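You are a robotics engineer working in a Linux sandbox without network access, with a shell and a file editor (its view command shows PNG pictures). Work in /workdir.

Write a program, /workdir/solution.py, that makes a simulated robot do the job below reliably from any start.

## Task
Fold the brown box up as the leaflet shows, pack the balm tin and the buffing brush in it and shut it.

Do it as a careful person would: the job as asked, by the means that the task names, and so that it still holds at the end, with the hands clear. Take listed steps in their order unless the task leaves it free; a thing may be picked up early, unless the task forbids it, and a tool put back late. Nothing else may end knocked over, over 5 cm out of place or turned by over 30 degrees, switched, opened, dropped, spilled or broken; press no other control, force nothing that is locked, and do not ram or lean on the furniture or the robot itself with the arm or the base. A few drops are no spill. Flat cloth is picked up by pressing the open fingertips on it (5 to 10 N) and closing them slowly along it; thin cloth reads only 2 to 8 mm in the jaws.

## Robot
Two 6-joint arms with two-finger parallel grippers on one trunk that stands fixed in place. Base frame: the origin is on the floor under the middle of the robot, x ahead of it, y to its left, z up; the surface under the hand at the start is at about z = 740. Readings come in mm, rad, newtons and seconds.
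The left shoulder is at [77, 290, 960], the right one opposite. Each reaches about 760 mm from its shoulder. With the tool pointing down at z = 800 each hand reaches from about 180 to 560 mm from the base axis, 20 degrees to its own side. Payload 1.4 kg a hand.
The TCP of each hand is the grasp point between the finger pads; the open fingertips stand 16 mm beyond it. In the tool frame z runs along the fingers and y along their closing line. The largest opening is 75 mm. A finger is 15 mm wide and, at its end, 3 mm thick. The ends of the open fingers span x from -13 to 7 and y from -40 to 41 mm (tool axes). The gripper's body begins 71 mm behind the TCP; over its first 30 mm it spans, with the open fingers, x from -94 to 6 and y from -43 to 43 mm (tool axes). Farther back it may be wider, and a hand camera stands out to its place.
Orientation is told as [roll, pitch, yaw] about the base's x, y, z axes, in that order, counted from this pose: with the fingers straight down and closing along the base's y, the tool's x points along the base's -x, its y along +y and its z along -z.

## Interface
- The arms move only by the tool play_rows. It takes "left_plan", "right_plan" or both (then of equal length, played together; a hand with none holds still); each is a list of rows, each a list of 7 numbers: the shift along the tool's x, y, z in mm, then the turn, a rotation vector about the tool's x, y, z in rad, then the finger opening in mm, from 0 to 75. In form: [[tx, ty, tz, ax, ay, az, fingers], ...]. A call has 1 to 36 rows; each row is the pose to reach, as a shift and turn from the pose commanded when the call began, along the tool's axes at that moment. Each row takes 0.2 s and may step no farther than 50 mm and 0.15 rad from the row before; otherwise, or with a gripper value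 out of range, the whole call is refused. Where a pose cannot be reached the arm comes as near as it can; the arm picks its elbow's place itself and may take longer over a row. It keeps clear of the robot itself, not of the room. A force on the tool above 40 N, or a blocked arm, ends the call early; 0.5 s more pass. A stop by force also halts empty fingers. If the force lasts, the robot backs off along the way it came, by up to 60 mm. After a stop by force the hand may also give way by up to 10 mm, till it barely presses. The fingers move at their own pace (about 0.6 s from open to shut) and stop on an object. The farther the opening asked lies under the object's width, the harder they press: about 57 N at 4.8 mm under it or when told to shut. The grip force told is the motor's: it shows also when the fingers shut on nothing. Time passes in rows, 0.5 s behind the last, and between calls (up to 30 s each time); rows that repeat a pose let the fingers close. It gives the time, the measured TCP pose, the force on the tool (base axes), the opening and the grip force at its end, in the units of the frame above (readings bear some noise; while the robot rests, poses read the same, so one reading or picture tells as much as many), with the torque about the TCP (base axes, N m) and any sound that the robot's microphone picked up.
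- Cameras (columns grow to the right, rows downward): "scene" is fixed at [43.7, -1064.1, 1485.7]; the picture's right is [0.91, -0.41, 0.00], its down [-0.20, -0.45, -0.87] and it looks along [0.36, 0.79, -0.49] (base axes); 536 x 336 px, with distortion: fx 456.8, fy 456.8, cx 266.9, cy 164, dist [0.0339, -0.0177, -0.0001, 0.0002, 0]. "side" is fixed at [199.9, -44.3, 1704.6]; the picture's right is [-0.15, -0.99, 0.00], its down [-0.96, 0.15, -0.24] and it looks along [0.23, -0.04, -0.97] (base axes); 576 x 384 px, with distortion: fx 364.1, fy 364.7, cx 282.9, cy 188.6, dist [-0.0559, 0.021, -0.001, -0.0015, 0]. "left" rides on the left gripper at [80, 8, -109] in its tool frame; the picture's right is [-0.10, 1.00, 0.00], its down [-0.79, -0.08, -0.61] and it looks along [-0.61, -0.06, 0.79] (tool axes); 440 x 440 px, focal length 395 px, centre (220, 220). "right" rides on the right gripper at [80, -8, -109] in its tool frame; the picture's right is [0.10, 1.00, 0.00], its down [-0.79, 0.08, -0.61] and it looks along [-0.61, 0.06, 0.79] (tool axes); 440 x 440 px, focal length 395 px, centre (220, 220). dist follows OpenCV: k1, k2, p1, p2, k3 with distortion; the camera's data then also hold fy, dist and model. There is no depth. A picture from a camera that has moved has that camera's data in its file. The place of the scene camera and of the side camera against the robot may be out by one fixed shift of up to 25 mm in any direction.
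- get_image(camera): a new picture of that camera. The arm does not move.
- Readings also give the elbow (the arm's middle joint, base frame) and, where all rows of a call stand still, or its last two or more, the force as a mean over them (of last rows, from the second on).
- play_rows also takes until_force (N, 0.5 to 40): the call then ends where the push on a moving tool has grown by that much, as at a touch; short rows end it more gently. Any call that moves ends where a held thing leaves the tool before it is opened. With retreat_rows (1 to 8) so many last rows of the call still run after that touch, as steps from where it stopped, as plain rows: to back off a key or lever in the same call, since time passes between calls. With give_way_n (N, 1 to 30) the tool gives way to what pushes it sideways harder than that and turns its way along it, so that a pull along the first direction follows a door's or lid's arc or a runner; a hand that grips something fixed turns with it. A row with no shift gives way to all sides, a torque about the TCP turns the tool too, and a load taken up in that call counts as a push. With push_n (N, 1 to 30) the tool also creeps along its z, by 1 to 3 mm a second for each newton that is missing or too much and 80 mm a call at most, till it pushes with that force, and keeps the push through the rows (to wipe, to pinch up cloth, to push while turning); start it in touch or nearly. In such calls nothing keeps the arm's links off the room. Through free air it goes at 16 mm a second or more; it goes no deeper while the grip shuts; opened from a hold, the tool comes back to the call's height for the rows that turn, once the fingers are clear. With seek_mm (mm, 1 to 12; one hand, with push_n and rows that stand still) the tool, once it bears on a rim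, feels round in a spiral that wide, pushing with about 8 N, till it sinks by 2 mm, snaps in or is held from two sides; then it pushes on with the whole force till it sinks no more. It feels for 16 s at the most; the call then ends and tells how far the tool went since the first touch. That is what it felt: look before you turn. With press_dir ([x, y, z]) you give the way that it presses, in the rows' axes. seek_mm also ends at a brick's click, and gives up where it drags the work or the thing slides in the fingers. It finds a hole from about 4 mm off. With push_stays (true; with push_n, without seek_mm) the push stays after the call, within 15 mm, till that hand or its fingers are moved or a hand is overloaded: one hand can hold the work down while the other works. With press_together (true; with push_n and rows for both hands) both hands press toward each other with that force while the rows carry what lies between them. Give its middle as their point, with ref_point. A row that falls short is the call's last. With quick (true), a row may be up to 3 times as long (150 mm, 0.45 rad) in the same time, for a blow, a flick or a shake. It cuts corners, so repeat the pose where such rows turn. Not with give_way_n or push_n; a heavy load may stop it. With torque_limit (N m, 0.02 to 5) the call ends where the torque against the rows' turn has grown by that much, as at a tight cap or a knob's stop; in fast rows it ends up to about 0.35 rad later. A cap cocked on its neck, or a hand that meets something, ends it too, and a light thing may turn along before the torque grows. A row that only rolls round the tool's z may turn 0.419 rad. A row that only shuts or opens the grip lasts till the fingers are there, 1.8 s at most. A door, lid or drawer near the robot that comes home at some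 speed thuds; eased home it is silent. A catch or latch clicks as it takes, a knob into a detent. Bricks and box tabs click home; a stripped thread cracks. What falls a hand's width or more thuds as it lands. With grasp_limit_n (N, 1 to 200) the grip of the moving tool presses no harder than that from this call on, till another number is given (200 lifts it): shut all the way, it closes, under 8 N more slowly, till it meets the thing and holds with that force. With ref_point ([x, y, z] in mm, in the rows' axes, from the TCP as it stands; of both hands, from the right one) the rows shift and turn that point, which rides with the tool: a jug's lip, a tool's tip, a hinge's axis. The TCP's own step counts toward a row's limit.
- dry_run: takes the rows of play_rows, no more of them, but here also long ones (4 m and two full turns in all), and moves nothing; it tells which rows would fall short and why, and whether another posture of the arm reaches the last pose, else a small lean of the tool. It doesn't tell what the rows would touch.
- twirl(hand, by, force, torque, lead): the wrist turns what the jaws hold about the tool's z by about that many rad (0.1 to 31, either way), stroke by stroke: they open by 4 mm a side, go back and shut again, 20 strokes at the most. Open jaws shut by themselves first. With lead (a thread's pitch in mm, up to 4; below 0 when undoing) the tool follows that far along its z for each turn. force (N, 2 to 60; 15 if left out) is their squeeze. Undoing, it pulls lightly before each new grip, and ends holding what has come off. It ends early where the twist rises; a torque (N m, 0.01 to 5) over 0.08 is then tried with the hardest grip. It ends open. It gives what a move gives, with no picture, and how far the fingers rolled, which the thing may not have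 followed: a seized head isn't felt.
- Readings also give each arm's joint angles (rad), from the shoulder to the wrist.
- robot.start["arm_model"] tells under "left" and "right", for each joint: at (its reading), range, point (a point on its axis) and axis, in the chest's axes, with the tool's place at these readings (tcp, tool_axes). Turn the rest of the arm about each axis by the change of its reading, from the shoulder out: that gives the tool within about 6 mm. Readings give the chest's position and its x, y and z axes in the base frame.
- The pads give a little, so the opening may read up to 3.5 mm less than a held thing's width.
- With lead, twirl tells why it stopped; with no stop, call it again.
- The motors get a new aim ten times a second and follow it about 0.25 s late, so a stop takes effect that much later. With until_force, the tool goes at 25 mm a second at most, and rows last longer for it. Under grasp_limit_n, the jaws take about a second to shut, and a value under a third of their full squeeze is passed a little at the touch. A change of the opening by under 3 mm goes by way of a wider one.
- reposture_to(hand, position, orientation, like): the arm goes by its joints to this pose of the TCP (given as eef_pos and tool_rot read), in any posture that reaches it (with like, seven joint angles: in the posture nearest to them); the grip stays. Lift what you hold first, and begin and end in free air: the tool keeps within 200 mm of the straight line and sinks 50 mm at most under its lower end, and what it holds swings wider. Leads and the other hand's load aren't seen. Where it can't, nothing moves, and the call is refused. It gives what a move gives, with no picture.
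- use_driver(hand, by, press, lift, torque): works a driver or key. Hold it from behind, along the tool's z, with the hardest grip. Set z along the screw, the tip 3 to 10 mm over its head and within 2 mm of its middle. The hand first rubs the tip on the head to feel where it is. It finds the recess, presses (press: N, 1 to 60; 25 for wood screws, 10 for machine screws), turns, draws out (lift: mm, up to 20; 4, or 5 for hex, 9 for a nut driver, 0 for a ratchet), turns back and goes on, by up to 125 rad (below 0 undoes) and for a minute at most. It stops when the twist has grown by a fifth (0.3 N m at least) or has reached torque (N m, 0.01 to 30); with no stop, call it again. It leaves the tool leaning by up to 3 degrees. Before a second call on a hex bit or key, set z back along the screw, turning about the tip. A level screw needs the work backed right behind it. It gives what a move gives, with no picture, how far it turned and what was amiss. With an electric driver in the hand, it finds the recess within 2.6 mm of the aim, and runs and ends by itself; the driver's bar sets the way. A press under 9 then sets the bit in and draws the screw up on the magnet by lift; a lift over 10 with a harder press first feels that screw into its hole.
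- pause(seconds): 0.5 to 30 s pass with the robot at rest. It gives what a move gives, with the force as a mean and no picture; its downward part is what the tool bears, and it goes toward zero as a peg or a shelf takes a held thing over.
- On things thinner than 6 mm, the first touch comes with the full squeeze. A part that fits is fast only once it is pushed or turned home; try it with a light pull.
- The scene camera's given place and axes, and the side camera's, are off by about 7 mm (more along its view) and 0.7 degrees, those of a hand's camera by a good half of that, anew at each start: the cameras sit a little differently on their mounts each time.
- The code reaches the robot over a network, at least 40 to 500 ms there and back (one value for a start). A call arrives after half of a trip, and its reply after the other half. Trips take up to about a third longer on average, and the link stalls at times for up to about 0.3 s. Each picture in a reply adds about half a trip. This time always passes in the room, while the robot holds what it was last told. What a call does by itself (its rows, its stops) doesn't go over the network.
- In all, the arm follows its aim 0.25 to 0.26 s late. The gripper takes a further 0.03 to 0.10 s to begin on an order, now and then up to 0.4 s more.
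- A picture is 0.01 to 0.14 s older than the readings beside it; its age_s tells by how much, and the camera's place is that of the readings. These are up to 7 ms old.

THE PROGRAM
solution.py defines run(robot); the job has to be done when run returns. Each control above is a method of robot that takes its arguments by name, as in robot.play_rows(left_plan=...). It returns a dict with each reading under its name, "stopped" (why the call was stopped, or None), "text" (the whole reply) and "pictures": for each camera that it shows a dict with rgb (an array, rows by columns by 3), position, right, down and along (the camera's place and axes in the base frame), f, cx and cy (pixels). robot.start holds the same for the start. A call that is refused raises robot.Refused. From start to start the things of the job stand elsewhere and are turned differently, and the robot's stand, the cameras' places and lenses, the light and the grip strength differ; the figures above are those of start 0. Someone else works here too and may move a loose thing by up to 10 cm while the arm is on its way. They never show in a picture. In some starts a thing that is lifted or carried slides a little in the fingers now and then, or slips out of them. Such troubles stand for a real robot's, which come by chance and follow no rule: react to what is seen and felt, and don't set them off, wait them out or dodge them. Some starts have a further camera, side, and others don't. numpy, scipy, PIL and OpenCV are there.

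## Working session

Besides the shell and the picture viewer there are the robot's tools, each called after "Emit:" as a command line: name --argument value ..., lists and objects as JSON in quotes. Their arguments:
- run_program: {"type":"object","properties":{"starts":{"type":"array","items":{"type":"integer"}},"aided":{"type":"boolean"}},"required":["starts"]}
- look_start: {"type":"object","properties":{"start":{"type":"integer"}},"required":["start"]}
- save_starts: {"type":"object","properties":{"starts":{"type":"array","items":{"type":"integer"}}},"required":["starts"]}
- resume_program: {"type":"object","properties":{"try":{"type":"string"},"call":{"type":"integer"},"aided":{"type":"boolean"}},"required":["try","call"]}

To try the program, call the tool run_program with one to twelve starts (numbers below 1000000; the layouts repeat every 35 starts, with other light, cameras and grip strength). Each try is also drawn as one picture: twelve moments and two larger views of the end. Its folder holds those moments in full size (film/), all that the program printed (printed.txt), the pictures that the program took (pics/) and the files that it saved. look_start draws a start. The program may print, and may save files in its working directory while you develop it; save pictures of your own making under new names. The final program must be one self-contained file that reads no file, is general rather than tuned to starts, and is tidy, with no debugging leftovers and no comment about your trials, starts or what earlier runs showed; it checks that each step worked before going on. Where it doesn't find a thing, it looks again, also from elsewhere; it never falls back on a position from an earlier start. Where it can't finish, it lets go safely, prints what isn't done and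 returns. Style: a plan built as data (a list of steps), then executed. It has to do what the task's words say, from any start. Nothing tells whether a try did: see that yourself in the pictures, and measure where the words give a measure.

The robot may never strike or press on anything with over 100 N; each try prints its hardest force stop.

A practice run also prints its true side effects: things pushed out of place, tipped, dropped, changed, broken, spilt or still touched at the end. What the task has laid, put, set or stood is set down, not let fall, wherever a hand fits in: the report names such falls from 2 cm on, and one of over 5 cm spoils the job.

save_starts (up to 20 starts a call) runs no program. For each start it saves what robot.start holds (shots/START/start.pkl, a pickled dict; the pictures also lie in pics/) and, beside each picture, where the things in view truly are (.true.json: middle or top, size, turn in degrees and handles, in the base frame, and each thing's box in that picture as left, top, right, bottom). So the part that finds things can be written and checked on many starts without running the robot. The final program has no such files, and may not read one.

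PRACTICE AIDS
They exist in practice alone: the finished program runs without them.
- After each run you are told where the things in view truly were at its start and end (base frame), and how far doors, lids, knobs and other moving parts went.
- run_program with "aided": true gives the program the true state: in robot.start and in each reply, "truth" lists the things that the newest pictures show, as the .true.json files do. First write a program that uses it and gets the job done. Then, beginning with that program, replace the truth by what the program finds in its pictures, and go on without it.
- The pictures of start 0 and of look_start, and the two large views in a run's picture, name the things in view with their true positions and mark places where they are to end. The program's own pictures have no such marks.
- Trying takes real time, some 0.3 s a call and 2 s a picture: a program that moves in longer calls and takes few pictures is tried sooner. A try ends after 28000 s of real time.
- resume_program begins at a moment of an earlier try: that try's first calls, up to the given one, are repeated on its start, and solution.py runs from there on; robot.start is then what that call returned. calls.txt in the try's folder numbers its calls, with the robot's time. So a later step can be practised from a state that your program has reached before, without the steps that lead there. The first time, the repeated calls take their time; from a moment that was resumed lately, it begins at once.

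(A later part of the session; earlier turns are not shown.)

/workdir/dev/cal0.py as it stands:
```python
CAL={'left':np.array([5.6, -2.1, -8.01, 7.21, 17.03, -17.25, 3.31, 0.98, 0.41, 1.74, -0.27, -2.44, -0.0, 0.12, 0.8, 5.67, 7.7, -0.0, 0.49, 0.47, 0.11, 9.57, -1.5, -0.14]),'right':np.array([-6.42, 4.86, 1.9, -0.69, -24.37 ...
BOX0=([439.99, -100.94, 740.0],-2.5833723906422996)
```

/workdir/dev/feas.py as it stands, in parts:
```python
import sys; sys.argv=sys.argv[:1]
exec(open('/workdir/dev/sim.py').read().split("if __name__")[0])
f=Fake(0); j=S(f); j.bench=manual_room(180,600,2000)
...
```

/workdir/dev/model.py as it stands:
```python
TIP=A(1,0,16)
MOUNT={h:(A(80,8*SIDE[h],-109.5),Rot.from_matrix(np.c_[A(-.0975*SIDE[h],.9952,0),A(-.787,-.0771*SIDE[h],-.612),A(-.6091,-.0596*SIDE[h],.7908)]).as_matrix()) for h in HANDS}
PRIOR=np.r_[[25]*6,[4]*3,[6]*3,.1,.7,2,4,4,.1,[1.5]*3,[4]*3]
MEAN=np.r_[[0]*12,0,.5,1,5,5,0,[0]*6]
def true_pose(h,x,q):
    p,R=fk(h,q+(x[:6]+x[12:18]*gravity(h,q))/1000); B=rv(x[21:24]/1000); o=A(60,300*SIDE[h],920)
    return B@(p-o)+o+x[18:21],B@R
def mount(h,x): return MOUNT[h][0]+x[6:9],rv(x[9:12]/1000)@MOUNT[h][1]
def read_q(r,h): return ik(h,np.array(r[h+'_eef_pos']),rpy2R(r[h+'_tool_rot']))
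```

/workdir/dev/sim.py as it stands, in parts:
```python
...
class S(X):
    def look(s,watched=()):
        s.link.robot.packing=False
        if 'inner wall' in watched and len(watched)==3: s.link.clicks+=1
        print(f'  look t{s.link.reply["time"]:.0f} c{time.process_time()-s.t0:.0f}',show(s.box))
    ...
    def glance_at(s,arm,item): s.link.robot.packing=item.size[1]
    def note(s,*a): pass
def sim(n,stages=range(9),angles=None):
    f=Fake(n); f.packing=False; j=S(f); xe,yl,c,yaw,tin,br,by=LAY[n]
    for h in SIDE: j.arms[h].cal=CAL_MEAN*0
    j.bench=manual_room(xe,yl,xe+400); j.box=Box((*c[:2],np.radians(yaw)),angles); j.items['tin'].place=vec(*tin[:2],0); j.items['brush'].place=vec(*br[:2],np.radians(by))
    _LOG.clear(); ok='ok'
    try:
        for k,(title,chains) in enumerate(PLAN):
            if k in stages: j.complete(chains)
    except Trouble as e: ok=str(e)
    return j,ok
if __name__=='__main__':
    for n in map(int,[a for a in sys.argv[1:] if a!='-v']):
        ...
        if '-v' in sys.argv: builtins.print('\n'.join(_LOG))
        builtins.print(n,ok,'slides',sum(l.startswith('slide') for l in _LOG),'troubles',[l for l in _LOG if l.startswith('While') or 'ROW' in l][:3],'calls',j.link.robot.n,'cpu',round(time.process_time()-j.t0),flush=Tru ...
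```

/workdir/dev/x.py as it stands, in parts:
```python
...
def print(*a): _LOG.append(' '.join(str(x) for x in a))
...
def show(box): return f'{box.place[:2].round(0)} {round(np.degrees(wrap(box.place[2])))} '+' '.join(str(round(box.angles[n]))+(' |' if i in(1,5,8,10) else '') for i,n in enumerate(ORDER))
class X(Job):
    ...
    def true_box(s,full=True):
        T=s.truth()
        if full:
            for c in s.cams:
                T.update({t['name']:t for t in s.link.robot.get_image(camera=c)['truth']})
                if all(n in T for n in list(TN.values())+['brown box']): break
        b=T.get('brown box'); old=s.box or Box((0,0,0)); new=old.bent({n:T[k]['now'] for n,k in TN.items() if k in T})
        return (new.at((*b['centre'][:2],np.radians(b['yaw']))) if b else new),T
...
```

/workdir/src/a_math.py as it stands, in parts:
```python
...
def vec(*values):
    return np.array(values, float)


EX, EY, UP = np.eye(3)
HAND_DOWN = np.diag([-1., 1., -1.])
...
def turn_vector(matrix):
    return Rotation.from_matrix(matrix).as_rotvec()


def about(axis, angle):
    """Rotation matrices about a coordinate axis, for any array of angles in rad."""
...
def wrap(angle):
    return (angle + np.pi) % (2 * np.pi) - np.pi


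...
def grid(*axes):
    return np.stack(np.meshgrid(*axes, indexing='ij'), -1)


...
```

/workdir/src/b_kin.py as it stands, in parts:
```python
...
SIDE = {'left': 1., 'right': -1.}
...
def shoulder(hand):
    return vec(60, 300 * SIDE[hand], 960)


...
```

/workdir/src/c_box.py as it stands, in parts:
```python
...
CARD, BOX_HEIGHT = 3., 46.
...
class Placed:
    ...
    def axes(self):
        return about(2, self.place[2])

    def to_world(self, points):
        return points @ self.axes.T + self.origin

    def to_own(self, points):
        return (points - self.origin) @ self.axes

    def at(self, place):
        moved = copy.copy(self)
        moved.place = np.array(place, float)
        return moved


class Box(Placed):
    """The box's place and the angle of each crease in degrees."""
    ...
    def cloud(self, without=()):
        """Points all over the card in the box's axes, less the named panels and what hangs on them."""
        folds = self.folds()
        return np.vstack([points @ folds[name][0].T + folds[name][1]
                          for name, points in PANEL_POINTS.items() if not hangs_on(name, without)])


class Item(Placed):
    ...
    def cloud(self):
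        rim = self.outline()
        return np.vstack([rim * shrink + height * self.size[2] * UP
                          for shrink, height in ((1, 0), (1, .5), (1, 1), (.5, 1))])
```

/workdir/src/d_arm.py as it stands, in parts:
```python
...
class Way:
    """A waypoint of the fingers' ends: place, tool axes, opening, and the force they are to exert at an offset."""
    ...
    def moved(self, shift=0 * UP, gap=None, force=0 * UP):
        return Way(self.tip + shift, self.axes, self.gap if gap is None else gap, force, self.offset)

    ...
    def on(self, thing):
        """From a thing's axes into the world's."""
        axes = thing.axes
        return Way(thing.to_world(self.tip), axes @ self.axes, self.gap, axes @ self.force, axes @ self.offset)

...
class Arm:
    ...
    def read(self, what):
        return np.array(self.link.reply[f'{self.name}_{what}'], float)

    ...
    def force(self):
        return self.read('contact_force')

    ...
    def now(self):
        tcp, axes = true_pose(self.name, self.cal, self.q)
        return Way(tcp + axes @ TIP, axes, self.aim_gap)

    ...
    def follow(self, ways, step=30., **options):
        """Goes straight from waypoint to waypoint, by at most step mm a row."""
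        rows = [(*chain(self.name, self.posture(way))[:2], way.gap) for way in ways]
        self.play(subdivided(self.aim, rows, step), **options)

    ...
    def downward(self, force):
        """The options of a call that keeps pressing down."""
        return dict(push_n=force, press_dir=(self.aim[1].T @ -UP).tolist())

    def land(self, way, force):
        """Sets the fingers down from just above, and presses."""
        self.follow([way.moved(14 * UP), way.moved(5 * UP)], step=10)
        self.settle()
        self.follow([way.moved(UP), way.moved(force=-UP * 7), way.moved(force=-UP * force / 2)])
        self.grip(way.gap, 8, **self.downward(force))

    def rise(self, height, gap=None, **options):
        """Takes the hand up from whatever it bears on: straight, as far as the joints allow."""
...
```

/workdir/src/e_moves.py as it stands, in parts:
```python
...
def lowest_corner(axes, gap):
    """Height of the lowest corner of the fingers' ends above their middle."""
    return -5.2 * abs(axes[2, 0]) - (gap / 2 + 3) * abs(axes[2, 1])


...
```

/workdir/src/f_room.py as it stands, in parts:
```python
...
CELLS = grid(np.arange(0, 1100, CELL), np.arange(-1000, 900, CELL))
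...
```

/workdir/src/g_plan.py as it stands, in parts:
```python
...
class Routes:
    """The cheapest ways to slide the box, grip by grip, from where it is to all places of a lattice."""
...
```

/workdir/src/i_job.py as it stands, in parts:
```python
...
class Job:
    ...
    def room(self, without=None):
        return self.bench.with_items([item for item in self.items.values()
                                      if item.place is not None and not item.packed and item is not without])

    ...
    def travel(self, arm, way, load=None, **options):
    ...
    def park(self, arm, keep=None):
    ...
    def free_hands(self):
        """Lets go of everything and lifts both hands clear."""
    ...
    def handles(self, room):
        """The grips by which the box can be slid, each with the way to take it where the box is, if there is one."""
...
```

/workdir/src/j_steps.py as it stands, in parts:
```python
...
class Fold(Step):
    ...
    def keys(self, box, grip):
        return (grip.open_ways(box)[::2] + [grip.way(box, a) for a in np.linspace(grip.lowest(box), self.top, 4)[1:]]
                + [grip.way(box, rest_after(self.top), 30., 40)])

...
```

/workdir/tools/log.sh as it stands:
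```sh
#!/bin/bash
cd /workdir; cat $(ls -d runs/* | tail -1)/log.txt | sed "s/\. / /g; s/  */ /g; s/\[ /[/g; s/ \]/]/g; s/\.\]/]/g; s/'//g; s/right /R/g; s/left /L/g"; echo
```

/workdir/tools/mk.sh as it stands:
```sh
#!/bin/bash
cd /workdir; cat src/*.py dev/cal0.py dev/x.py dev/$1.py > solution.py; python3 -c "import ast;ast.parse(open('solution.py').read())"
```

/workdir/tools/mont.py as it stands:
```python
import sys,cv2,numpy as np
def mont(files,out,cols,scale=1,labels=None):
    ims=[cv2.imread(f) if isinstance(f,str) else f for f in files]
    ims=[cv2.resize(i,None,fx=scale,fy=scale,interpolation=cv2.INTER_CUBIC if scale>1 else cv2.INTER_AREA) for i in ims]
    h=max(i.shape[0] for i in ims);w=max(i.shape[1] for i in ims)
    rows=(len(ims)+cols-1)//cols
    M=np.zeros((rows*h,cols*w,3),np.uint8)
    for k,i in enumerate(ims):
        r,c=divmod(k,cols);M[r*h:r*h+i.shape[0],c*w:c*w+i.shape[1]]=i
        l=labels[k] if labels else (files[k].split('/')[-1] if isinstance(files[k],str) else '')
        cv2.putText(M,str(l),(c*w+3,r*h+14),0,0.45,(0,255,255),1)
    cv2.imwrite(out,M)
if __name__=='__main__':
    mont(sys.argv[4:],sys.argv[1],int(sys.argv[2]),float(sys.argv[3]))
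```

```bash
cd /workdir; python3 - <<'E'
p='dev/sim.py'; s=open(p).read()
s=s.replace("    def note(s,*a): pass\n","    def note(s,*a): pass\n    def free_hands(s): raise SystemError([l for l in _LOG if l.startswith('While')][-1])\n")
s=s.replace("    except Trouble as e: ok=str(e)","    except (Trouble,SystemError) as e: ok=str(e); pickle.dump((j.box.place,j.box.angles,{k:(i.place,i.packed) for k,i in j.items.items()}),open(f'/tmp/fail{n}.pkl','wb'))")
s=s.replace("'troubles',[l for l in _LOG if l.startswith('While') or 'ROW' in l][:3],","show(j.box),")
s=s.replace("if __name__","""def load(n):
    j,_=sim(n,()); p,a,it=pickle.load(open(f'/tmp/fail{n}.pkl','rb')); j.box=Box(p,a)
    for k,(pl,pk) in it.items(): j.items[k].place,j.items[k].packed=pl,pk
    return j
def plot(j,extra=None):
    im=np.zeros((400,500,3),np.uint8); P=lambda p:(int(250-p[1]*.4),int(390-p[0]*.4)); r=j.room()
    for m,c in((r.top,(60,90,40)),(r.low,(0,0,160)),(r.tall,(200,200,200))):
        for p in CELLS[m]: cv2.circle(im,P(p),2,c,-1)
    for p in j.box.to_world(j.box.cloud()): cv2.circle(im,P(p),1,(90,170,220),-1)
    for h in SIDE: cv2.circle(im,P(shoulder(h)),12,(255,255,255),1); cv2.circle(im,P(shoulder(h)),192,(90,90,90),1)
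    for p in extra if extra is not None else (): cv2.circle(im,P(p),1,(255,255,0),-1)
    return im
if __name__""")
open(p,'w').write(s)
E
export OMP_NUM_THREADS=1 OPENBLAS_NUM_THREADS=1; time (timeout 560 python3 dev/sim.py 4 6 9 -v > /tmp/s1.txt 2>&1 & timeout 560 python3 dev/sim.py 1 10 12 -v > /tmp/s2.txt 2>&1; wait); cat /tmp/s1.txt /tmp/s2.txt | grep -v look | cut -c1-150
cat > dev/why.py <<'E'
import sys; args=sys.argv[1:]; exec(open('/workdir/dev/sim.py').read().split("if __name__")[0])
ims=[]
for n in map(int,args):
    j=load(n); room=j.room(); H=list(j.handles(room)); r=Routes(room,j.box,H); ok=np.isfinite(r.costs)
    builtins.print(n,'free',len(r.places),'reach',ok.sum(),'handles',len(H),sum(h[2] for h in H),'least',r.least_fit,'good fit',(ok&(r.fit>8)).sum(),'yaws',sorted(set(np.degrees(wrap(r.places[ok,2])).round().astype(int).tolist())))
    ims.append(plot(j,r.places[ok])); cv2.putText(ims[-1],str(n),(5,20),0,.7,(255,255,255))
while len(ims)%3: ims.append(0*ims[0])
cv2.imwrite('v/why.png',np.vstack([np.hstack(ims[i:i+3]) for i in range(0,len(ims),3)]))
E
python3 dev/why.py 4 6 9 1 10 12
```

```text
lift the right side off the table right score [1. 1.] call 1
lift the left side off the table right score [0.95 0.91] call 10
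slide right right side to [ 427. -345.] 95 goal [ 427. -345.] 95 cost 890 of 776
fold the left side right score [1.   0.77] call 27
While about to fold the right front ear: there is no place on the table from which to fold the right front ear.
4 While about to fold the right front ear: there is no place on the table from which to fold the right front ear. slides 1 [ 427. -347.] 95 90 90 | 0 
lift the right side off the table right score [0.99 0.86] call 1
slide right right side to [ 454. -388.] 87 goal [ 454. -388.] 87 cost 875 of 685
lift the left side off the table right score [1. 1.] call 18
fold the left side right score [1.   0.77] call 27
slide right left side to [ 404. -415.] -13 goal [ 404. -415.] -13 cost 825 of 762
fold the right front ear right score [1.   0.92] call 43
fold the left front ear right score [1.   0.92] call 58
fold the right back ear right score [1.   0.92] call 73
fold the left back ear right score [1.   0.66] call 88
lift the inner wall off the table right score [1.   0.96] call 103
While about to roll the front wall over: there is no place on the table from which to roll the front wall over.
6 While about to roll the front wall over: there is no place on the table from which to roll the front wall over. slides 2 [ 404. -415.] -13 90 90 | 8
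lift the left side off the table right score [1.   0.76] call 1
While about to lift the right side off the table: there is no place on the table from which to lift the right side off the table.
9 While about to lift the right side off the table: there is no place on the table from which to lift the right side off the table. slides 0 [475. -56
lift the left side off the table right score [1. 1.] call 1
slide right left side to [ 362. -349.] -12 goal [ 362. -349.] -12 cost 727 of 556
lift the right side off the table right score [1. 1.] call 18
While about to fold the right side: there is no place on the table from which to fold the right side.
1 While about to fold the right side: there is no place on the table from which to fold the right side. slides 1 [ 362. -349.] -12 22 90 | 0 0 0 0 | 0
lift the right side off the table right score [0.98 0.84] call 1
lift the left side off the table right score [1.  0.8] call 10
slide right right side to [ 506. -308.] 164 goal [ 481. -358.] 94 cost 1350 of 758
slide right right side to [ 506. -333.] 74 goal [ 506. -333.] 74 cost 759 of 810
fold the left side right score [1.   0.93] call 34
slide right left side to [ 430. -385.] -6 goal [ 430. -385.] -6 cost 828 of 865
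fold the right front ear right score [1.   0.92] call 50
fold the left front ear right score [1.   0.92] call 65
fold the right back ear right score [1.   0.92] call 80
fold the left back ear right score [1.   0.87] call 95
lift the inner wall off the table right score [1.   0.96] call 110
While about to roll the front wall over: there is no place on the table from which to roll the front wall over.
10 While about to roll the front wall over: there is no place on the table from which to roll the front wall over. slides 3 [ 430. -385.] -6 90 90 | 8
lift the right side off the table right score [1.  0.8] call 1
fold the right side right score [1.  0.7] call 10
slide right right side to [ 432. -173.] 95 goal [ 432. -173.] 95 cost 1653 of 12347
lift the left side off the table right score [1. 1.] call 26
fold the left side right score [1.   0.93] call 35
slide right left side to [ 432. -125.] 85 goal [ 432. -125.] 85 cost 628 of 764
fold the right back ear right score [0.3  0.23] call 51
While about to fold the right front ear: there is no place on the table from which to fold the right front ear.
12 While about to fold the right front ear: there is no place on the table from which to fold the right front ear. slides 2 [ 432. -125.] 85 90 90 | 0
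4 free 908 reach 54 handles 40 6 least 0 good fit 25 yaws [75, 85, 95, 105]
6 free 777 reach 754 handles 40 19 least 0 good fit 537 yaws [-173, -163, -153, -143, -133, -123, -53, -43, -33, -23, -13, -3, 7, 17, 27, 37, 47, 57, 67, 77, 87, 97, 107, 117, 127, 137, 147, 157, 167, 177]
9 free 1068 reach 1 handles 20 0 least 0 good fit 0 yaws [161]
1 free 329 reach 168 handles 40 8 least 0 good fit 132 yaws [-32, -22, -12, -2, 8, 18, 28, 38, 48]
10 free 866 reach 830 handles 40 18 least 0 good fit 611 yaws [-176, -166, -156, -146, -136, -126, -56, -46, -36, -26, -16, -6, 4, 14, 24, 34, 44, 54, 64, 74, 84, 94, 104, 114, 124, 134, 144, 154, 164, 174]
12 free 764 reach 62 handles 40 8 least 0 good fit 29 yaws [85, 95]
real	0m56.162s
user	1m20.283s
sys	0m14.201s
```

View /workdir/v/why.png

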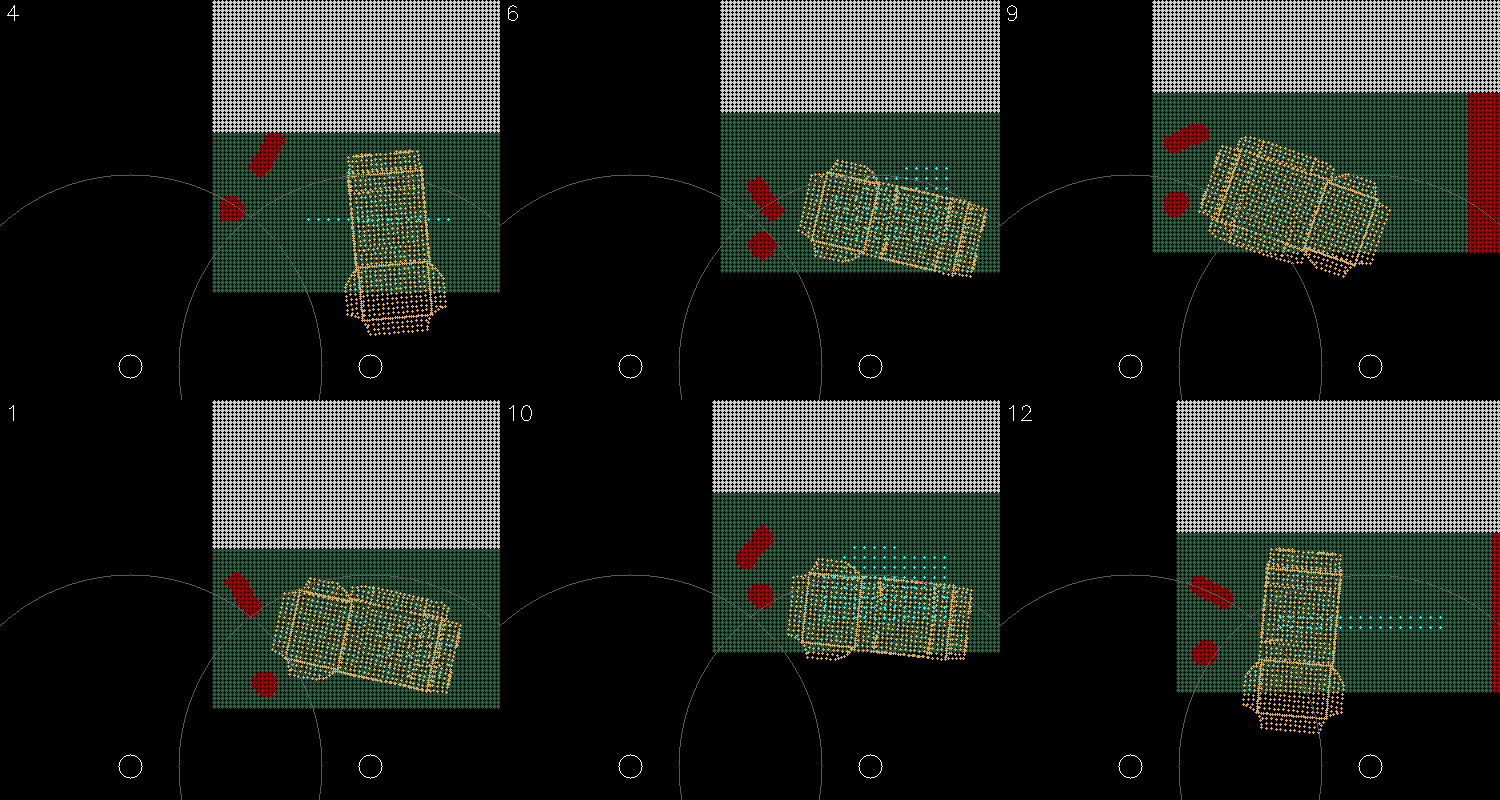

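```bash
cd /workdir; python3 - <<'E'
import json,numpy as np,glob,pickle,collections
L=pickle.load(open('dev/layouts.pkl','rb')); names=collections.Counter(); out={}
for n in range(35):
    T={}
    for f in glob.glob(f'shots/{n}/pics/*.true.json'):
        for t in json.load(open(f))['things']: T[t['name']]=t
    names.update(k for k in T if not k.startswith('brown box'))
    t=T.get('box leaflet'); xe,yl=L[n][:2]; out[n]=t
    if t and n%3==0 or n in(4,10,26): print(n,round(xe),round(yl),'leaf rel',round(t['centre'][0]-xe),round(t['centre'][1]-yl),t['size'],t['yaw'],t.get('tilt'),t.get('foot_top_z'))
print(names)
print([ (round(out[n]['centre'][0]-L[n][0]),round(out[n]['centre'][1]-L[n][1])) for n in out if out[n]])
pickle.dump(out,open('dev/leaf.pkl','wb'))
E
python3 tools/mont.py v/m.png 4 0.62 shots/{6,10,9,26}/pics/000_scene.png shots/{6,10,9,26}/pics/000_side.png shots/{1,13,15,18}/pics/000_scene.png shots/{1,13,15,18}/pics/000_side.png
```

```text
Traceback (most recent call last):
  File "<stdin>", line 9, in <module>
TypeError: 'NoneType' object is not subscriptable
```

View /workdir/v/m.png

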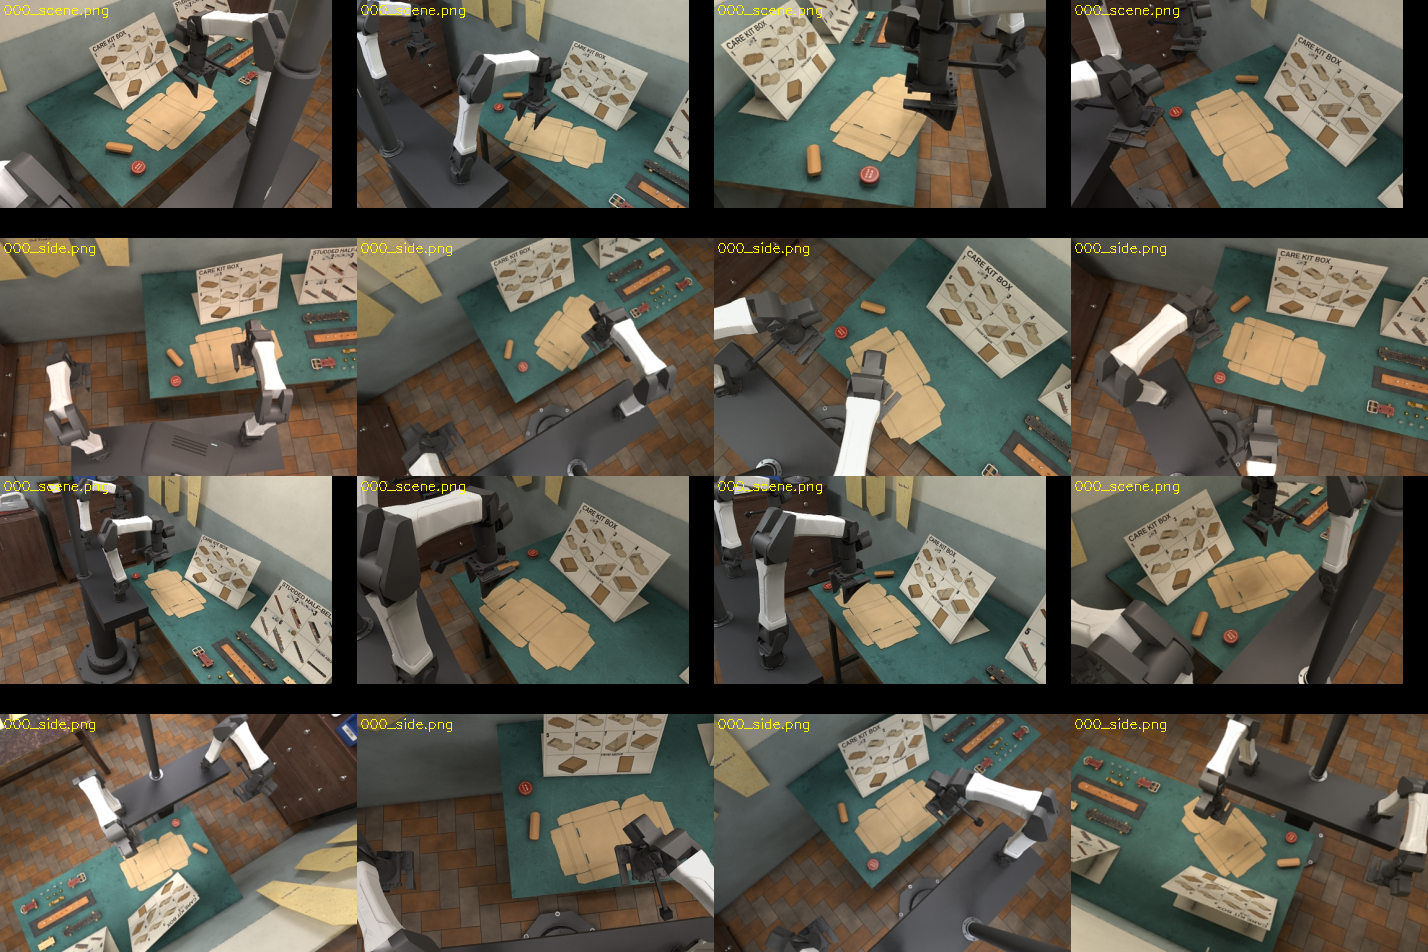

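```bash
cd /workdir; grep -l -i "drag" dev/*.py old/* 2>/dev/null | head; grep -i -n "drag" dev/e*.py old/*.py | head -12 | cut -c1-220; for r in $(grep -l -i "drag" runs/*/log.txt runs/*/printed.txt 2>/dev/null| head -4); do echo $r; grep -i drag $r | head -8 | cut -c1-200; done; ls dev old
```

```text
dev:
all.py
cal0.py
cam.py
e1.py
e10.py
e11.py
e12.py
e13.py
e14.py
e15.py
e16.py
e17.py
e18.py
e19.py
e2.py
e20.py
e21.py
e22.py
e23.py
e24.py
e25.py
e26.py
e27.py
e28.py
e29.py
e3.py
e30.py
e31.py
e32.py
e33.py
e34.py
e35.py
e36.py
e37.py
e38.py
e39.py
e4.py
e40.py
e41.py
e42.py
e43.py
e44.py
e45.py
e46.py
e47.py
e48.py
e49.py
e5.py
e50.py
e51.py
e6.py
e7.py
e8.py
e9.py
exp.py
exp2.py
exp3.py
feas.py
fit0.py
kin.py
layouts.pkl
lib0.py
model.py
off.py
sim.py
tip.py
why.py
x.py

old:
src1
x1.py
```

```bash
cd /workdir; cat > dev/e52.py <<'E'
def main(j,L,R):
    j.look(); j.park(L)
    def drag(arm,spot,roll,tilt,moves,F,gap=75.):
        ax=about(2,np.radians(roll))@about(1,np.radians(tilt))@HAND_DOWN
        ax=j.box.axes.T@ax
        way=Way(vec(*spot,CARD-lowest_corner(ax,gap)),ax,gap)
        j.travel(arm,way.moved(50*UP).on(j.box)); arm.land(way.on(j.box),F)
        for d in moves:
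            goal=j.box.place+vec(d[0],d[1],np.radians(d[2]))
            arm.follow([way.moved(force=-UP*F/2).on(j.box.at(p)) for p in np.linspace(j.box.place,goal,12)[1:]],step=12,**arm.downward(F))
            j.box=j.box.at(goal); b,T=j.true_box(); n=arm.now()
            print('F',F,'tilt',tilt,d,'err',(b.place-goal)[:2].round(0),round(np.degrees(wrap(b.place[2]-goal[2])),1),'tip in box',b.to_own(n.tip).round(0),'rel yaw',np.degrees(turn_vector(b.axes.T@n.axes@ax.T)).round(1),'force',arm.force.round(0))
        arm.rise(50); j.look()
    drag(R,(0,0),30,0,[(0,-80,0),(0,0,-30),(-30,40,20)],10)
    drag(R,(0,0),30,0,[(0,-60,0),(0,0,-30),(30,60,30)],18)
    drag(R,(0,180),0,-20,[(0,-60,0),(0,0,-20),(0,60,20)],14)
    drag(L,(0,0),-40,-30,[(0,40,0),(0,0,-20),(0,-40,20)],14)
E
tools/mk.sh e52
```

```text
(no output)
```

Emit:
run_program --starts '[0]' --aided true

```text
start 0: the program ran to its end; ended at 35 s after 34 calls; force stops 1, the hardest at 40 N; side effects: kit box is still touched; picture: runs/071_start0/film.png
truly, at the start (base frame, mm): brown box middle [440.0, -101.0, 741.0], turned -148.0 degrees; balm tin middle [366.0, 123.0, 752.0], turned 37.0 degrees; brown box inside top [441.0, -103.0, 743.0], turned -148.0 degrees; buffing brush middle [637.0, 54.0, 754.0], turned 19.0 degrees; brown box right side middle [344.0, -161.0, 741.0], turned to 0.0 degrees (shut 90.0, open 0.0); brown box right front ear middle [294.0, -81.0, 741.0], turned to -0.0 degrees (shut 90.0, open 0.0); brown box inner wall middle [364.0, 19.0, 741.0], turned to 0.0 degrees (shut 90.0, open 0.0); brown box wall top middle [377.0, -1.0, 741.0], turned to -0.0 degrees (shut 90.0, open 0.0); brown box right back ear middle [394.0, -240.0, 741.0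], turned to 0.0 degrees (shut 90.0, open 0.0); brown box front wall middle [391.0, -22.0, 741.0], turned to -0.0 degrees (shut 90.0, open 0.0); brown box left front ear middle [485.0, 39.0, 741.0], turned to -0.0 degrees (shut 90.0, open 0.0); brown box back wall middle [490.0, -180.0, 741.0], turned to -0.0 degrees (shut 90.0, open 0.0); brown box right lid wing middle [450.0, -312.0, 741.0], turned to 0.0 degrees (shut 90.0, open 0.0); brown box lid middle [536.0, -255.0, 741.0], turned to 0.0 degrees (shut 90.0, open 0.0); brown box left side middle [536.0, -41.0, 741.0], turned to 0.0 degrees (shut 90.0, open 0.0); brown box left back ear middle [585.0, -120.0, 741.0], turned to 0.0 degrees (shut 90.0, open 0.0)
truly, at the end (base frame, mm): brown box middle [411.0, -164.0, 741.0], turned -143.0 degrees; balm tin middle [366.0, 123.0, 752.0], turned 37.0 degrees; brown box inside top [412.0, -166.0, 743.0], turned -143.0 degrees; buffing brush middle [637.0, 54.0, 754.0], turned 19.0 degrees; brown box back wall middle [467.0, -239.0, 742.0], turned to 0.2 degrees (shut 90.0, open 0.0); brown box front wall middle [354.0, -90.0, 742.0], turned to 0.5 degrees (shut 90.0, open 0.0); brown box right side middle [320.0, -233.0, 742.0], turned to 0.6 degrees (shut 90.0, open 0.0); brown box left side middle [501.0, -96.0, 742.0], turned to 0.3 degrees (shut 90.0, open 0.0); brown box wall top middle [339.0, -70.0, 742.0], turned to -0.0 degrees (shut 90.0, open 0.0); brown box inner wall middle [325.0, -51.0, 742.0], turned to -0.0 degrees (shut 90.0, open 0.0); brown box right back ear middle [376.0, -306.0, 742.0], turned to 0.4 degrees (shut 90.0, open 0.0); brown box left back ear middle [557.0, -170.0, 742.0], turned to 0.3 degrees (shut 90.0, open 0.0); brown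 box right front ear middle [263.0, -156.0, 742.0], turned to -0.1 degrees (shut 90.0, open 0.0); brown box left front ear middle [443.0, -20.0, 742.0], turned to 0.4 degrees (shut 90.0, open 0.0); brown box lid middle [520.0, -309.0, 742.0], turned to -0.2 degrees (shut 90.0, open 0.0); brown box right lid wing middle [439.0, -373.0, 742.0], turned to 0.1 degrees (shut 90.0, open 0.0)
truly, parts that move: brown box right side turns from 90 (shut) to 0 (open) degrees: 0 at the start, 0 to 0.6 on the way, 0.6 at the end; brown box right front ear turns from 90 (shut) to 0 (open) degrees: -0 at the start, -0.1 to -0 on the way, -0.1 at the end; brown box inner wall turns from 90 (shut) to 0 (open) degrees: 0 at the start, 0 to 0 on the way, -0 at the end; brown box wall top turns from 90 (shut) to 0 (open) degrees: -0 at the start, -0 to -0 on the way, -0 at the end; brown box right back ear turns from 90 (shut) to 0 (open) degrees: 0 at the start, 0 to 0.4 on the way, 0.4 at the end; brown box front wall turns from 90 (shut) to 0 (open) degrees: -0 at the start, -0 to 0.5 on the way, 0.5 at the end; brown box left front ear turns from 90 (shut) to 0 (open) degrees: -0 at the start, -0 to 0.4 on the way, 0.4 at the end; brown box back wall turns from 90 (shut) to 0 (open) degrees: -0 at the start, -0 to 0.2 on the way, 0.2 at the end
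ERR
```

```bash
cd /workdir; tools/log.sh | cut -c1-170
```

```text
 look t0 c0 [440 -101] -148 0 0 | 0 0 0 0 | 0 0 0 | 0 0 | 0 0 0 tl 0 ck 0
F 10 tilt 0 (0, -80, 0) err [2 15] 1.0 tip in box [1 5 4] rel yaw [-1.3 2.1 -1.2] force [2 6 9]
F 10 tilt 0 (0, 0, -30) err [2 11] 31.0 tip in box [-13 12 4] rel yaw [-0.7 4.7 -28.7] force [6 5 14]
F 10 tilt 0 (-30, 40, 20) err [1 -9] 15.0 tip in box [-20 5 4] rel yaw [2.3 4 -15.2] force [6 -2 13]
 look t25 c0 [409 -149] -143 1 0 | 0 0 0 0 | 0 0 0 | 0 0 | 0 0 0 tl 0 ck 0
Trouble(the Rarm stopped (stopped in row 9 (Rhand): the force on the tool passed its limit at 40 N (the readings are from after the stop); the commanded pose is now the m
```

```bash
cd /workdir; cat dev/cam.py dev/tip.py dev/all.py; ls runs/063_start0 runs/063_start0/pics | head -24; ls runs/*/pics/*.png | wc -l; du -sh runs
```

```text
class Cam:
    def __init__(s,pic):
        s.rgb=pic['rgb']; s.p=np.array(pic['position'],float)
        s.R=Rot.from_matrix(np.c_[pic['right'],pic['down'],pic['along']]).as_matrix()
        s.f=A(pic['f'],pic.get('fy',pic['f'])); s.c=A(pic['cx'],pic['cy']); s.dist=np.array(pic.get('dist',np.zeros(5)),float)
    def moved(s,p,R):
        c=copy.copy(s); c.p,c.R=p,R; return c
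    def distort(s,n):
        k1,k2,p1,p2,k3=s.dist; x,y=n[...,0],n[...,1]; r=np.minimum(x*x+y*y,2.); k=1+r*(k1+r*(k2+r*k3))
        return np.stack([x*k+2*p1*x*y+p2*(r+2*x*x),y*k+p1*(r+2*y*y)+2*p2*x*y],-1)
    def project(s,P):
        X=(np.asarray(P,float)-s.p)@s.R
        return s.distort(X[...,:2]/np.maximum(X[...,2:],1.))*s.f+s.c
    def rays(s,uv):
        d=(np.asarray(uv,float)-s.c)/s.f; n=d.copy()
        for _ in range(6): n=n+d-s.distort(n)
        return np.concatenate([n,np.ones_like(n[...,:1])],-1)@s.R.T
    def on_plane(s,uv,z):
        r=s.rays(uv); return s.p+r*((z-s.p[2])/r[...,2:])
    def sample(s,P,img=None):
        uv=s.project(P).astype(np.float32)
        return cv2.remap(s.rgb if img is None else img,uv[...,0],uv[...,1],cv2.INTER_LINEAR)
def find_tip(rgb,uv,half=20):
    u0,v0=int(uv[0])-half,int(uv[1])-half
    win=rgb[v0:v0+2*half+6,u0:u0+2*half].astype(np.float32).max(2)
    win=cv2.resize(win,None,fx=4,fy=4,interpolation=cv2.INTER_LINEAR)
    back=np.median(win[:16]); dark=np.percentile(win[-24:],8)
    if back-dark<45: return None
    n,lab=cv2.connectedComponents((win<(back+dark)/2).astype(np.uint8))
    row=lab[-1][lab[-1]>0]
    if not len(row): return None
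    m=lab==np.bincount(row).argmax(); w=m.sum(1); top=np.argmax(w>=8)
    if top<8 or top+40>len(w) or not 14<w[top+10]<48 or not 24<w[top+36]<84: return None
    return A(u0+(np.nonzero(m[top+8])[0].mean()+.5)/4-.5,v0+top/4-.5)
import sys; sys.path.insert(0,'/workdir/tools')
for f in('lib0','kin','cam'): exec(open(f'/workdir/dev/{f}.py').read())
from mont import mont
np.set_printoptions(precision=2,suppress=True,linewidth=170)

exec(open('/workdir/dev/model.py').read())
def cs(a): return np.cos(np.radians(a)),np.sin(np.radians(a))
runs/063_start0:
calls.txt
film
film.png
log.txt
pics
printed.txt
solution.py
store.pkl

runs/063_start0/pics:
248_side.json
248_side.png
249_scene.json
249_scene.png
250_left.json
250_left.png
251_right.json
251_right.png
260_side.json
260_side.png
261_scene.json
261_scene.png
262_left.json
699
478M	runs
```

```bash
cd /workdir; cat dev/model.py dev/fit0.py | cut -c1-200 | head -90; for r in runs/*; do n=$(ls $r/pics 2>/dev/null | grep -c png); [ $n -gt 3 ] && echo -n "$r:$n "; done; echo; grep -l "find_tip" dev/*.py; cat runs/063_start0/pics/250_left.json | tr -d ' \n' | cut -c1-600; echo; python3 tools/mont.py v/m.png 4 0.8 $(ls runs/063_start0/pics/*right.png | awk 'NR%2==0' | head -8) $(ls runs/070_start0/pics/*{left,right}.png | head -4)
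```

```text
TIP=A(1,0,16)
MOUNT={h:(A(80,8*SIDE[h],-109.5),Rot.from_matrix(np.c_[A(-.0975*SIDE[h],.9952,0),A(-.787,-.0771*SIDE[h],-.612),A(-.6091,-.0596*SIDE[h],.7908)]).as_matrix()) for h in HANDS}
PRIOR=np.r_[[25]*6,[4]*3,[6]*3,.1,.7,2,4,4,.1,[1.5]*3,[4]*3]
MEAN=np.r_[[0]*12,0,.5,1,5,5,0,[0]*6]
def true_pose(h,x,q):
    p,R=fk(h,q+(x[:6]+x[12:18]*gravity(h,q))/1000); B=rv(x[21:24]/1000); o=A(60,300*SIDE[h],920)
    return B@(p-o)+o+x[18:21],B@R
def mount(h,x): return MOUNT[h][0]+x[6:9],rv(x[9:12]/1000)@MOUNT[h][1]
def read_q(r,h): return ik(h,np.array(r[h+'_eef_pos']),rpy2R(r[h+'_tool_rot']))
from scipy.optimize import least_squares
from scipy.ndimage import map_coordinates
HALF=np.array([(0,-162.8),(33,-162.8),(34,-166),(66,-166),(67,-162.8),(86.5,-162.8),(88.5,-121.3),(88.5,-114.5),(91.5,-114.5),(91.5,-68),(94.5,-68),(94.5,-124),(123.5,-124),(133,-105),(133,-68),(135,-
SLOT=np.array([(32,-67),(32,-63),(68,-63),(68,-67),(32,-67)],float)
def segs(HALF,SLOT):
    S=[(a,b) for a,b in zip(HALF,HALF[1:])]+[(a,b) for a,b in zip(SLOT,SLOT[1:])]
    m=A(-1,1)
    return S+[(b*m,a*m) for a,b in S]
def samples(S,step=4):
    P=[];N=[];I=[];F=[]
    for k,(a,b) in enumerate(S):
        L=np.linalg.norm(b-a)
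        if L<8: continue
        n=int((L-4)/step)+1; d=(b-a)/L
        for t in np.linspace(2.5,L-2.5,n): P.append(a+d*t);N.append((d[1],-d[0]));I.append(k);F.append(t/L)
    return np.array(P),np.array(N),np.array(I),np.array(F)
def find_edges(cam,P,T,Nn,reach,img):
    uv=cam.project(P); t=cam.project(P+T)-uv; t/=np.linalg.norm(t,axis=1)[:,None]
    n=np.c_[t[:,1],-t[:,0]]; n*=np.sign(((cam.project(P+Nn)-uv)*n).sum(1))[:,None]
    k=np.arange(-reach-3,reach+3.1,.5)
    pts=uv[:,None]+k[None,:,None]*n[:,None]
    H,W=img.shape[:2]
    ok=(pts[...,0].min(1)>1)&(pts[...,0].max(1)<W-2)&(pts[...,1].min(1)>1)&(pts[...,1].max(1)<H-2)
    pf=pts.astype(np.float32)
    v=cv2.remap(img,pf[...,0],pf[...,1],cv2.INTER_LINEAR)
    r=v[...,0]
    g=(r[:,:-2]-r[:,2:])[:,5:-5]
    inn=v[:,:-12]; out=v[:,12:]
    good=(inn[...,0]>inn[...,1]*1.05)&(inn[...,0]>inn[...,2]*1.2)&(inn[...,0]>90)
    sc=g*good*np.exp(-.5*(k[6:-6]/(reach*.8))**2)
    j=np.clip(sc.argmax(1),1,g.shape[1]-2); i=np.arange(len(P))
    a,b,c=g[i,j-1],g[i,j],g[i,j+1]
    ok&=(sc[i,j]>8)&(b>=a)&(b>=c)
    o=out[i,j]
    ok&=~((o[:,1]<62)&(o[:,1]<o[:,0]*1.12))|(reach<4)&False
    off=k[6:-6][j]+.25*(a-c)/np.minimum(a-2*b+c,-1e-6)
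    return uv+off[:,None]*n,n,ok
def fitcam(cam,S,c,RB,reaches=(22,14,8,4,3,2)):
    P,N,I,F=samples(S); P3=np.c_[P,0*P[:,0]]@RB.T+c; N3=np.c_[N,0*P[:,0]]@RB.T; T3=np.cross([0,0,1.],N3)
    img=cam.rgb.astype(np.float32); p0,Rc=cam.p,cam.R; x=np.zeros(6)
    mk=lambda x:cam.moved(p0+x[:3],rv(x[3:]/300)@Rc)
    for reach in reaches:
        e,n,ok=find_edges(mk(x),P3,T3,N3,reach,img)
        f=lambda x:np.r_[((mk(x).project(P3[ok])-e[ok])*n[ok]).sum(1),x*reach/150]
        r=least_squares(f,x,loss='cauchy',f_scale=reach/5); x=r.x
    res=r.fun[:-6]
    return mk(x),dict(e=e[ok],n=n[ok],I=I[ok],F=F[ok],res=res,J=r.jac[:-6])
runs/015_start0:7 runs/016_start0:4 runs/019_start0:4 runs/020_start0:5 runs/021_start0:4 runs/022_start0:8 runs/023_start0:6 runs/024_start0:5 runs/025_start0:4 runs/026_start0:28 runs/027_start0:8 runs/028_start0:24 runs/029_start0:16 runs/030_start0:4 runs/031_start0:16 runs/032_start0:8 runs/034_start0:4 runs/035_start0:8 runs/037_start0:5 runs/043_start0:4 runs/044_start0:8 runs/045_start0:12 runs/047_start0:8 runs/048_start0:24 runs/049_start0:20 runs/050_start0:20 runs/051_start0:40 runs/052_start0:12 runs/054_start0:8 runs/055_start0:4 runs/057_start0:26 runs/058_start0:32 runs/059_start0:12 runs/060_start0:79 runs/061_start0:6 runs/062_start0:6 runs/063_start0:80 runs/064_start0:10 runs/065_start0:12 runs/066_start0:12 runs/067_start0:28 runs/068_start0:12 runs/069_start0:12 runs/070_start0:12 runs/071_start0:24 
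dev/tip.py
{"position":[188.1,471.8,1075.1],"right":[0.0763,0.997,-0.0075],"down":[0.7766,-0.0548,0.6276],"along":[0.6253,-0.0537,-0.7785],"f":395.4,"cx":220.0,"cy":220.0,"age_s":0.043}
```

View /workdir/v/m.png

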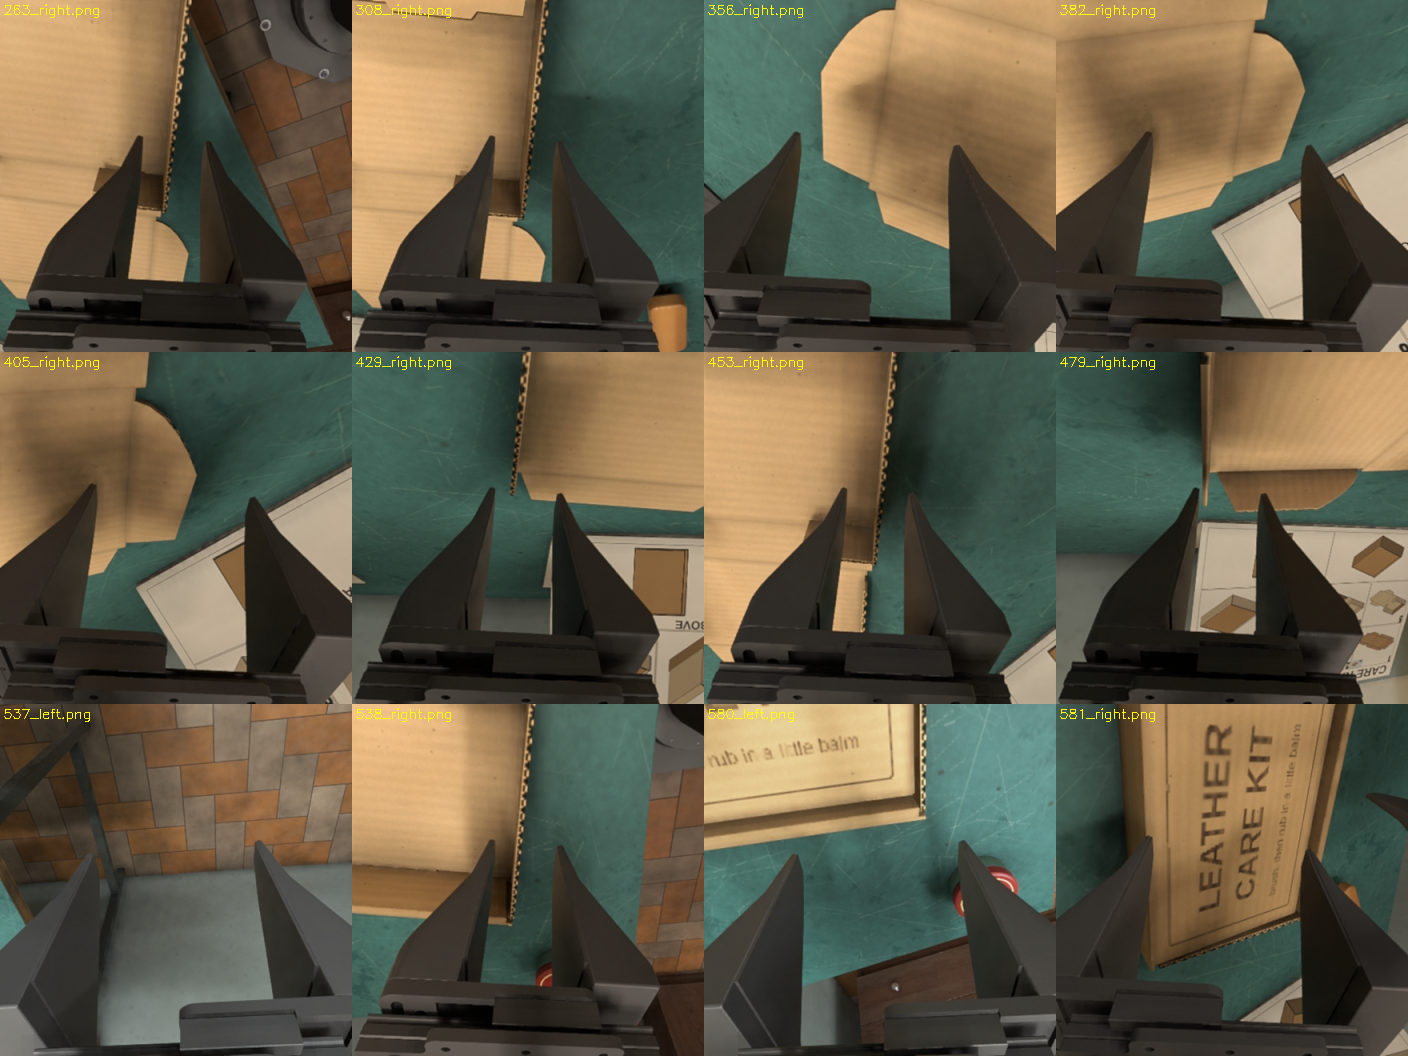

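```bash
cd /workdir; cat > dev/v0.py <<'E'
import glob,pickle,json,sys
for f in sorted(glob.glob('/workdir/src/*.py')): exec(open(f).read())
np.set_printoptions(precision=2,suppress=True,linewidth=200)
LAY=pickle.load(open('/workdir/dev/layouts.pkl','rb'))
def start(n): return pickle.load(open(f'/workdir/shots/{n}/start.pkl','rb'))
E
python3 - <<'E'
exec(open('/workdir/dev/v0.py').read())
M=[];S=collections.defaultdict(list)
for n in range(35):
    s=start(n); xe,yl,c,yaw,tin,br,by=LAY[n]; b=Box((*c[:2],np.radians(yaw)))
    for h in SIDE:
        p=s['pictures'][h]; R=Rotation.from_euler('xyz',s[h+'_tool_rot']).as_matrix()@HAND_DOWN
        M.append(np.r_[R.T@(np.array(p['position'])-s[h+'_eef_pos'])*vec(1,SIDE[h],1),R.T@p['along']*vec(1,SIDE[h],1),p['f'],p['cx'],p['cy'],'dist' in p])
    for k,p in s['pictures'].items():
        im=cv2.GaussianBlur(p['rgb'].astype(np.float32),(0,0),1)+1; R,G,B=np.moveaxis(im,2,0)
        def at(P):
            X=(P-p['position'])@np.c_[p['right'],p['down'],p['along']]; uv=(X[:,:2]/X[:,2:]*p['f']+(p['cx'],p['cy'])).astype(int)
            ok=(X[:,2]>0)&(uv>=0).all(1)&(uv[:,0]<im.shape[1])&(uv[:,1]<im.shape[0]); return im[uv[ok,1],uv[ok,0]]
        g=im[(G>1.15*R)&(G>35)]
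        v=at(b.to_world(grid(np.arange(-60,61,6.),np.arange(-100,200,6.),[3]).reshape(-1,3))); v=v[(v[:,0]>110)&(v[:,0]>1.25*v[:,2])]
        if len(g)>3000 and len(v)>200:
            S['g r/g'].append(np.percentile(g[:,0]/g[:,1],[50,95])); S['g b/g'].append(np.percentile(g[:,2]/g[:,1],[5,50,95]));S['g G'].append(np.percentile(g[:,1],[5,50]))
            S['c r/g'].append(np.percentile(v[:,0]/v[:,1],[5,50,95])); S['c b/g'].append(np.percentile(v[:,2]/v[:,1],[5,50,95])); S['c R'].append(np.percentile(v[:,0],[50,95]))
            mg,mv=np.median(g,0),np.median(v,0); S['kappa'].append([(mg[0]+mv[0])/(mg[1]+mv[1])])
            t=at(vec(*tin[:2],765)+grid(np.arange(-12,13,3.),np.arange(-12,13,3.),[0]).reshape(-1,3)); t=t[t[:,0]>1.3*t[:,1]]
            if len(t)>60 and k in('scene','side'): m=np.median(t,0); S['tin'].append([m[0]/m[1],m[2]/m[1],m[0]])
            t=at(vec(*br[:2],765)+grid(np.arange(-30,31,4.),np.arange(-6,7,3.),[0]).reshape(-1,3)@about(2,np.radians(by)).T); t=t[t[:,0]>1.1*t[:,1]]
            if len(t)>60 and k in('scene','side'): m=np.median(t,0); S['brush'].append([m[0]/m[1],m[2]/m[1],m[0],m[0]/m[1]/(mv[0]/mv[1]),m[2]/m[1]/(mv[2]/mv[1]),m[0]/mv[0]])
M=np.array(M); print(M.min(0),M.max(0),sep='\n')
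for k,v in S.items(): v=np.array(v); print(k,len(v),v.min(0),np.median(v,0),v.max(0))
print({k:type(v).__name__ for k,v in start(3).items()}.keys())
E
```

```text
[  78.73    6.63 -110.84   -0.61   -0.06    0.79  395.4   220.    220.      0.  ]
[  81.43    9.07 -108.25   -0.61   -0.06    0.79  395.4   220.    220.      0.  ]
g r/g 113 [0.61 0.68] [0.67 0.75] [0.73 0.82]
g b/g 113 [0.82 0.86 0.87] [0.91 0.94 0.95] [1.   1.02 1.04]
g G 113 [44.72 76.29] [60.07 93.88] [121.61 142.96]
c r/g 113 [1.05 1.1  1.13] [1.18 1.2  1.21] [1.29 1.31 1.32]
c b/g 113 [0.64 0.66 0.67] [0.72 0.73 0.75] [0.78 0.79 0.89]
c R 113 [151.56 167.56] [196.9  211.05] [255.43 255.9 ]
kappa 113 [0.93] [1.01] [1.11]
brush 47 [ 1.22  0.56 80.85  1.06  0.78  0.48] [  1.38   0.65 161.94   1.15   0.87   0.83] [  1.55   0.81 232.89   1.22   1.07   1.06]
tin 40 [ 1.55  0.71 92.19] [  1.88   0.81 155.46] [  2.15   0.92 191.45]
dict_keys(['stopped', 'text', 'time', 'left_eef_pos', 'left_tool_rot', 'left_contact_force', 'left_torque', 'left_finger_gap', 'left_grip_force', 'left_joint angles', 'left_elbow', 'right_eef_pos', 'right_tool_rot', 'right_contact_force', 'right_torque', 'right_finger_gap', 'right_grip_force', 'right_joint angles', 'right_elbow', 'chest position', 'chest axes', 'pictures', 'arm_model'])
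```

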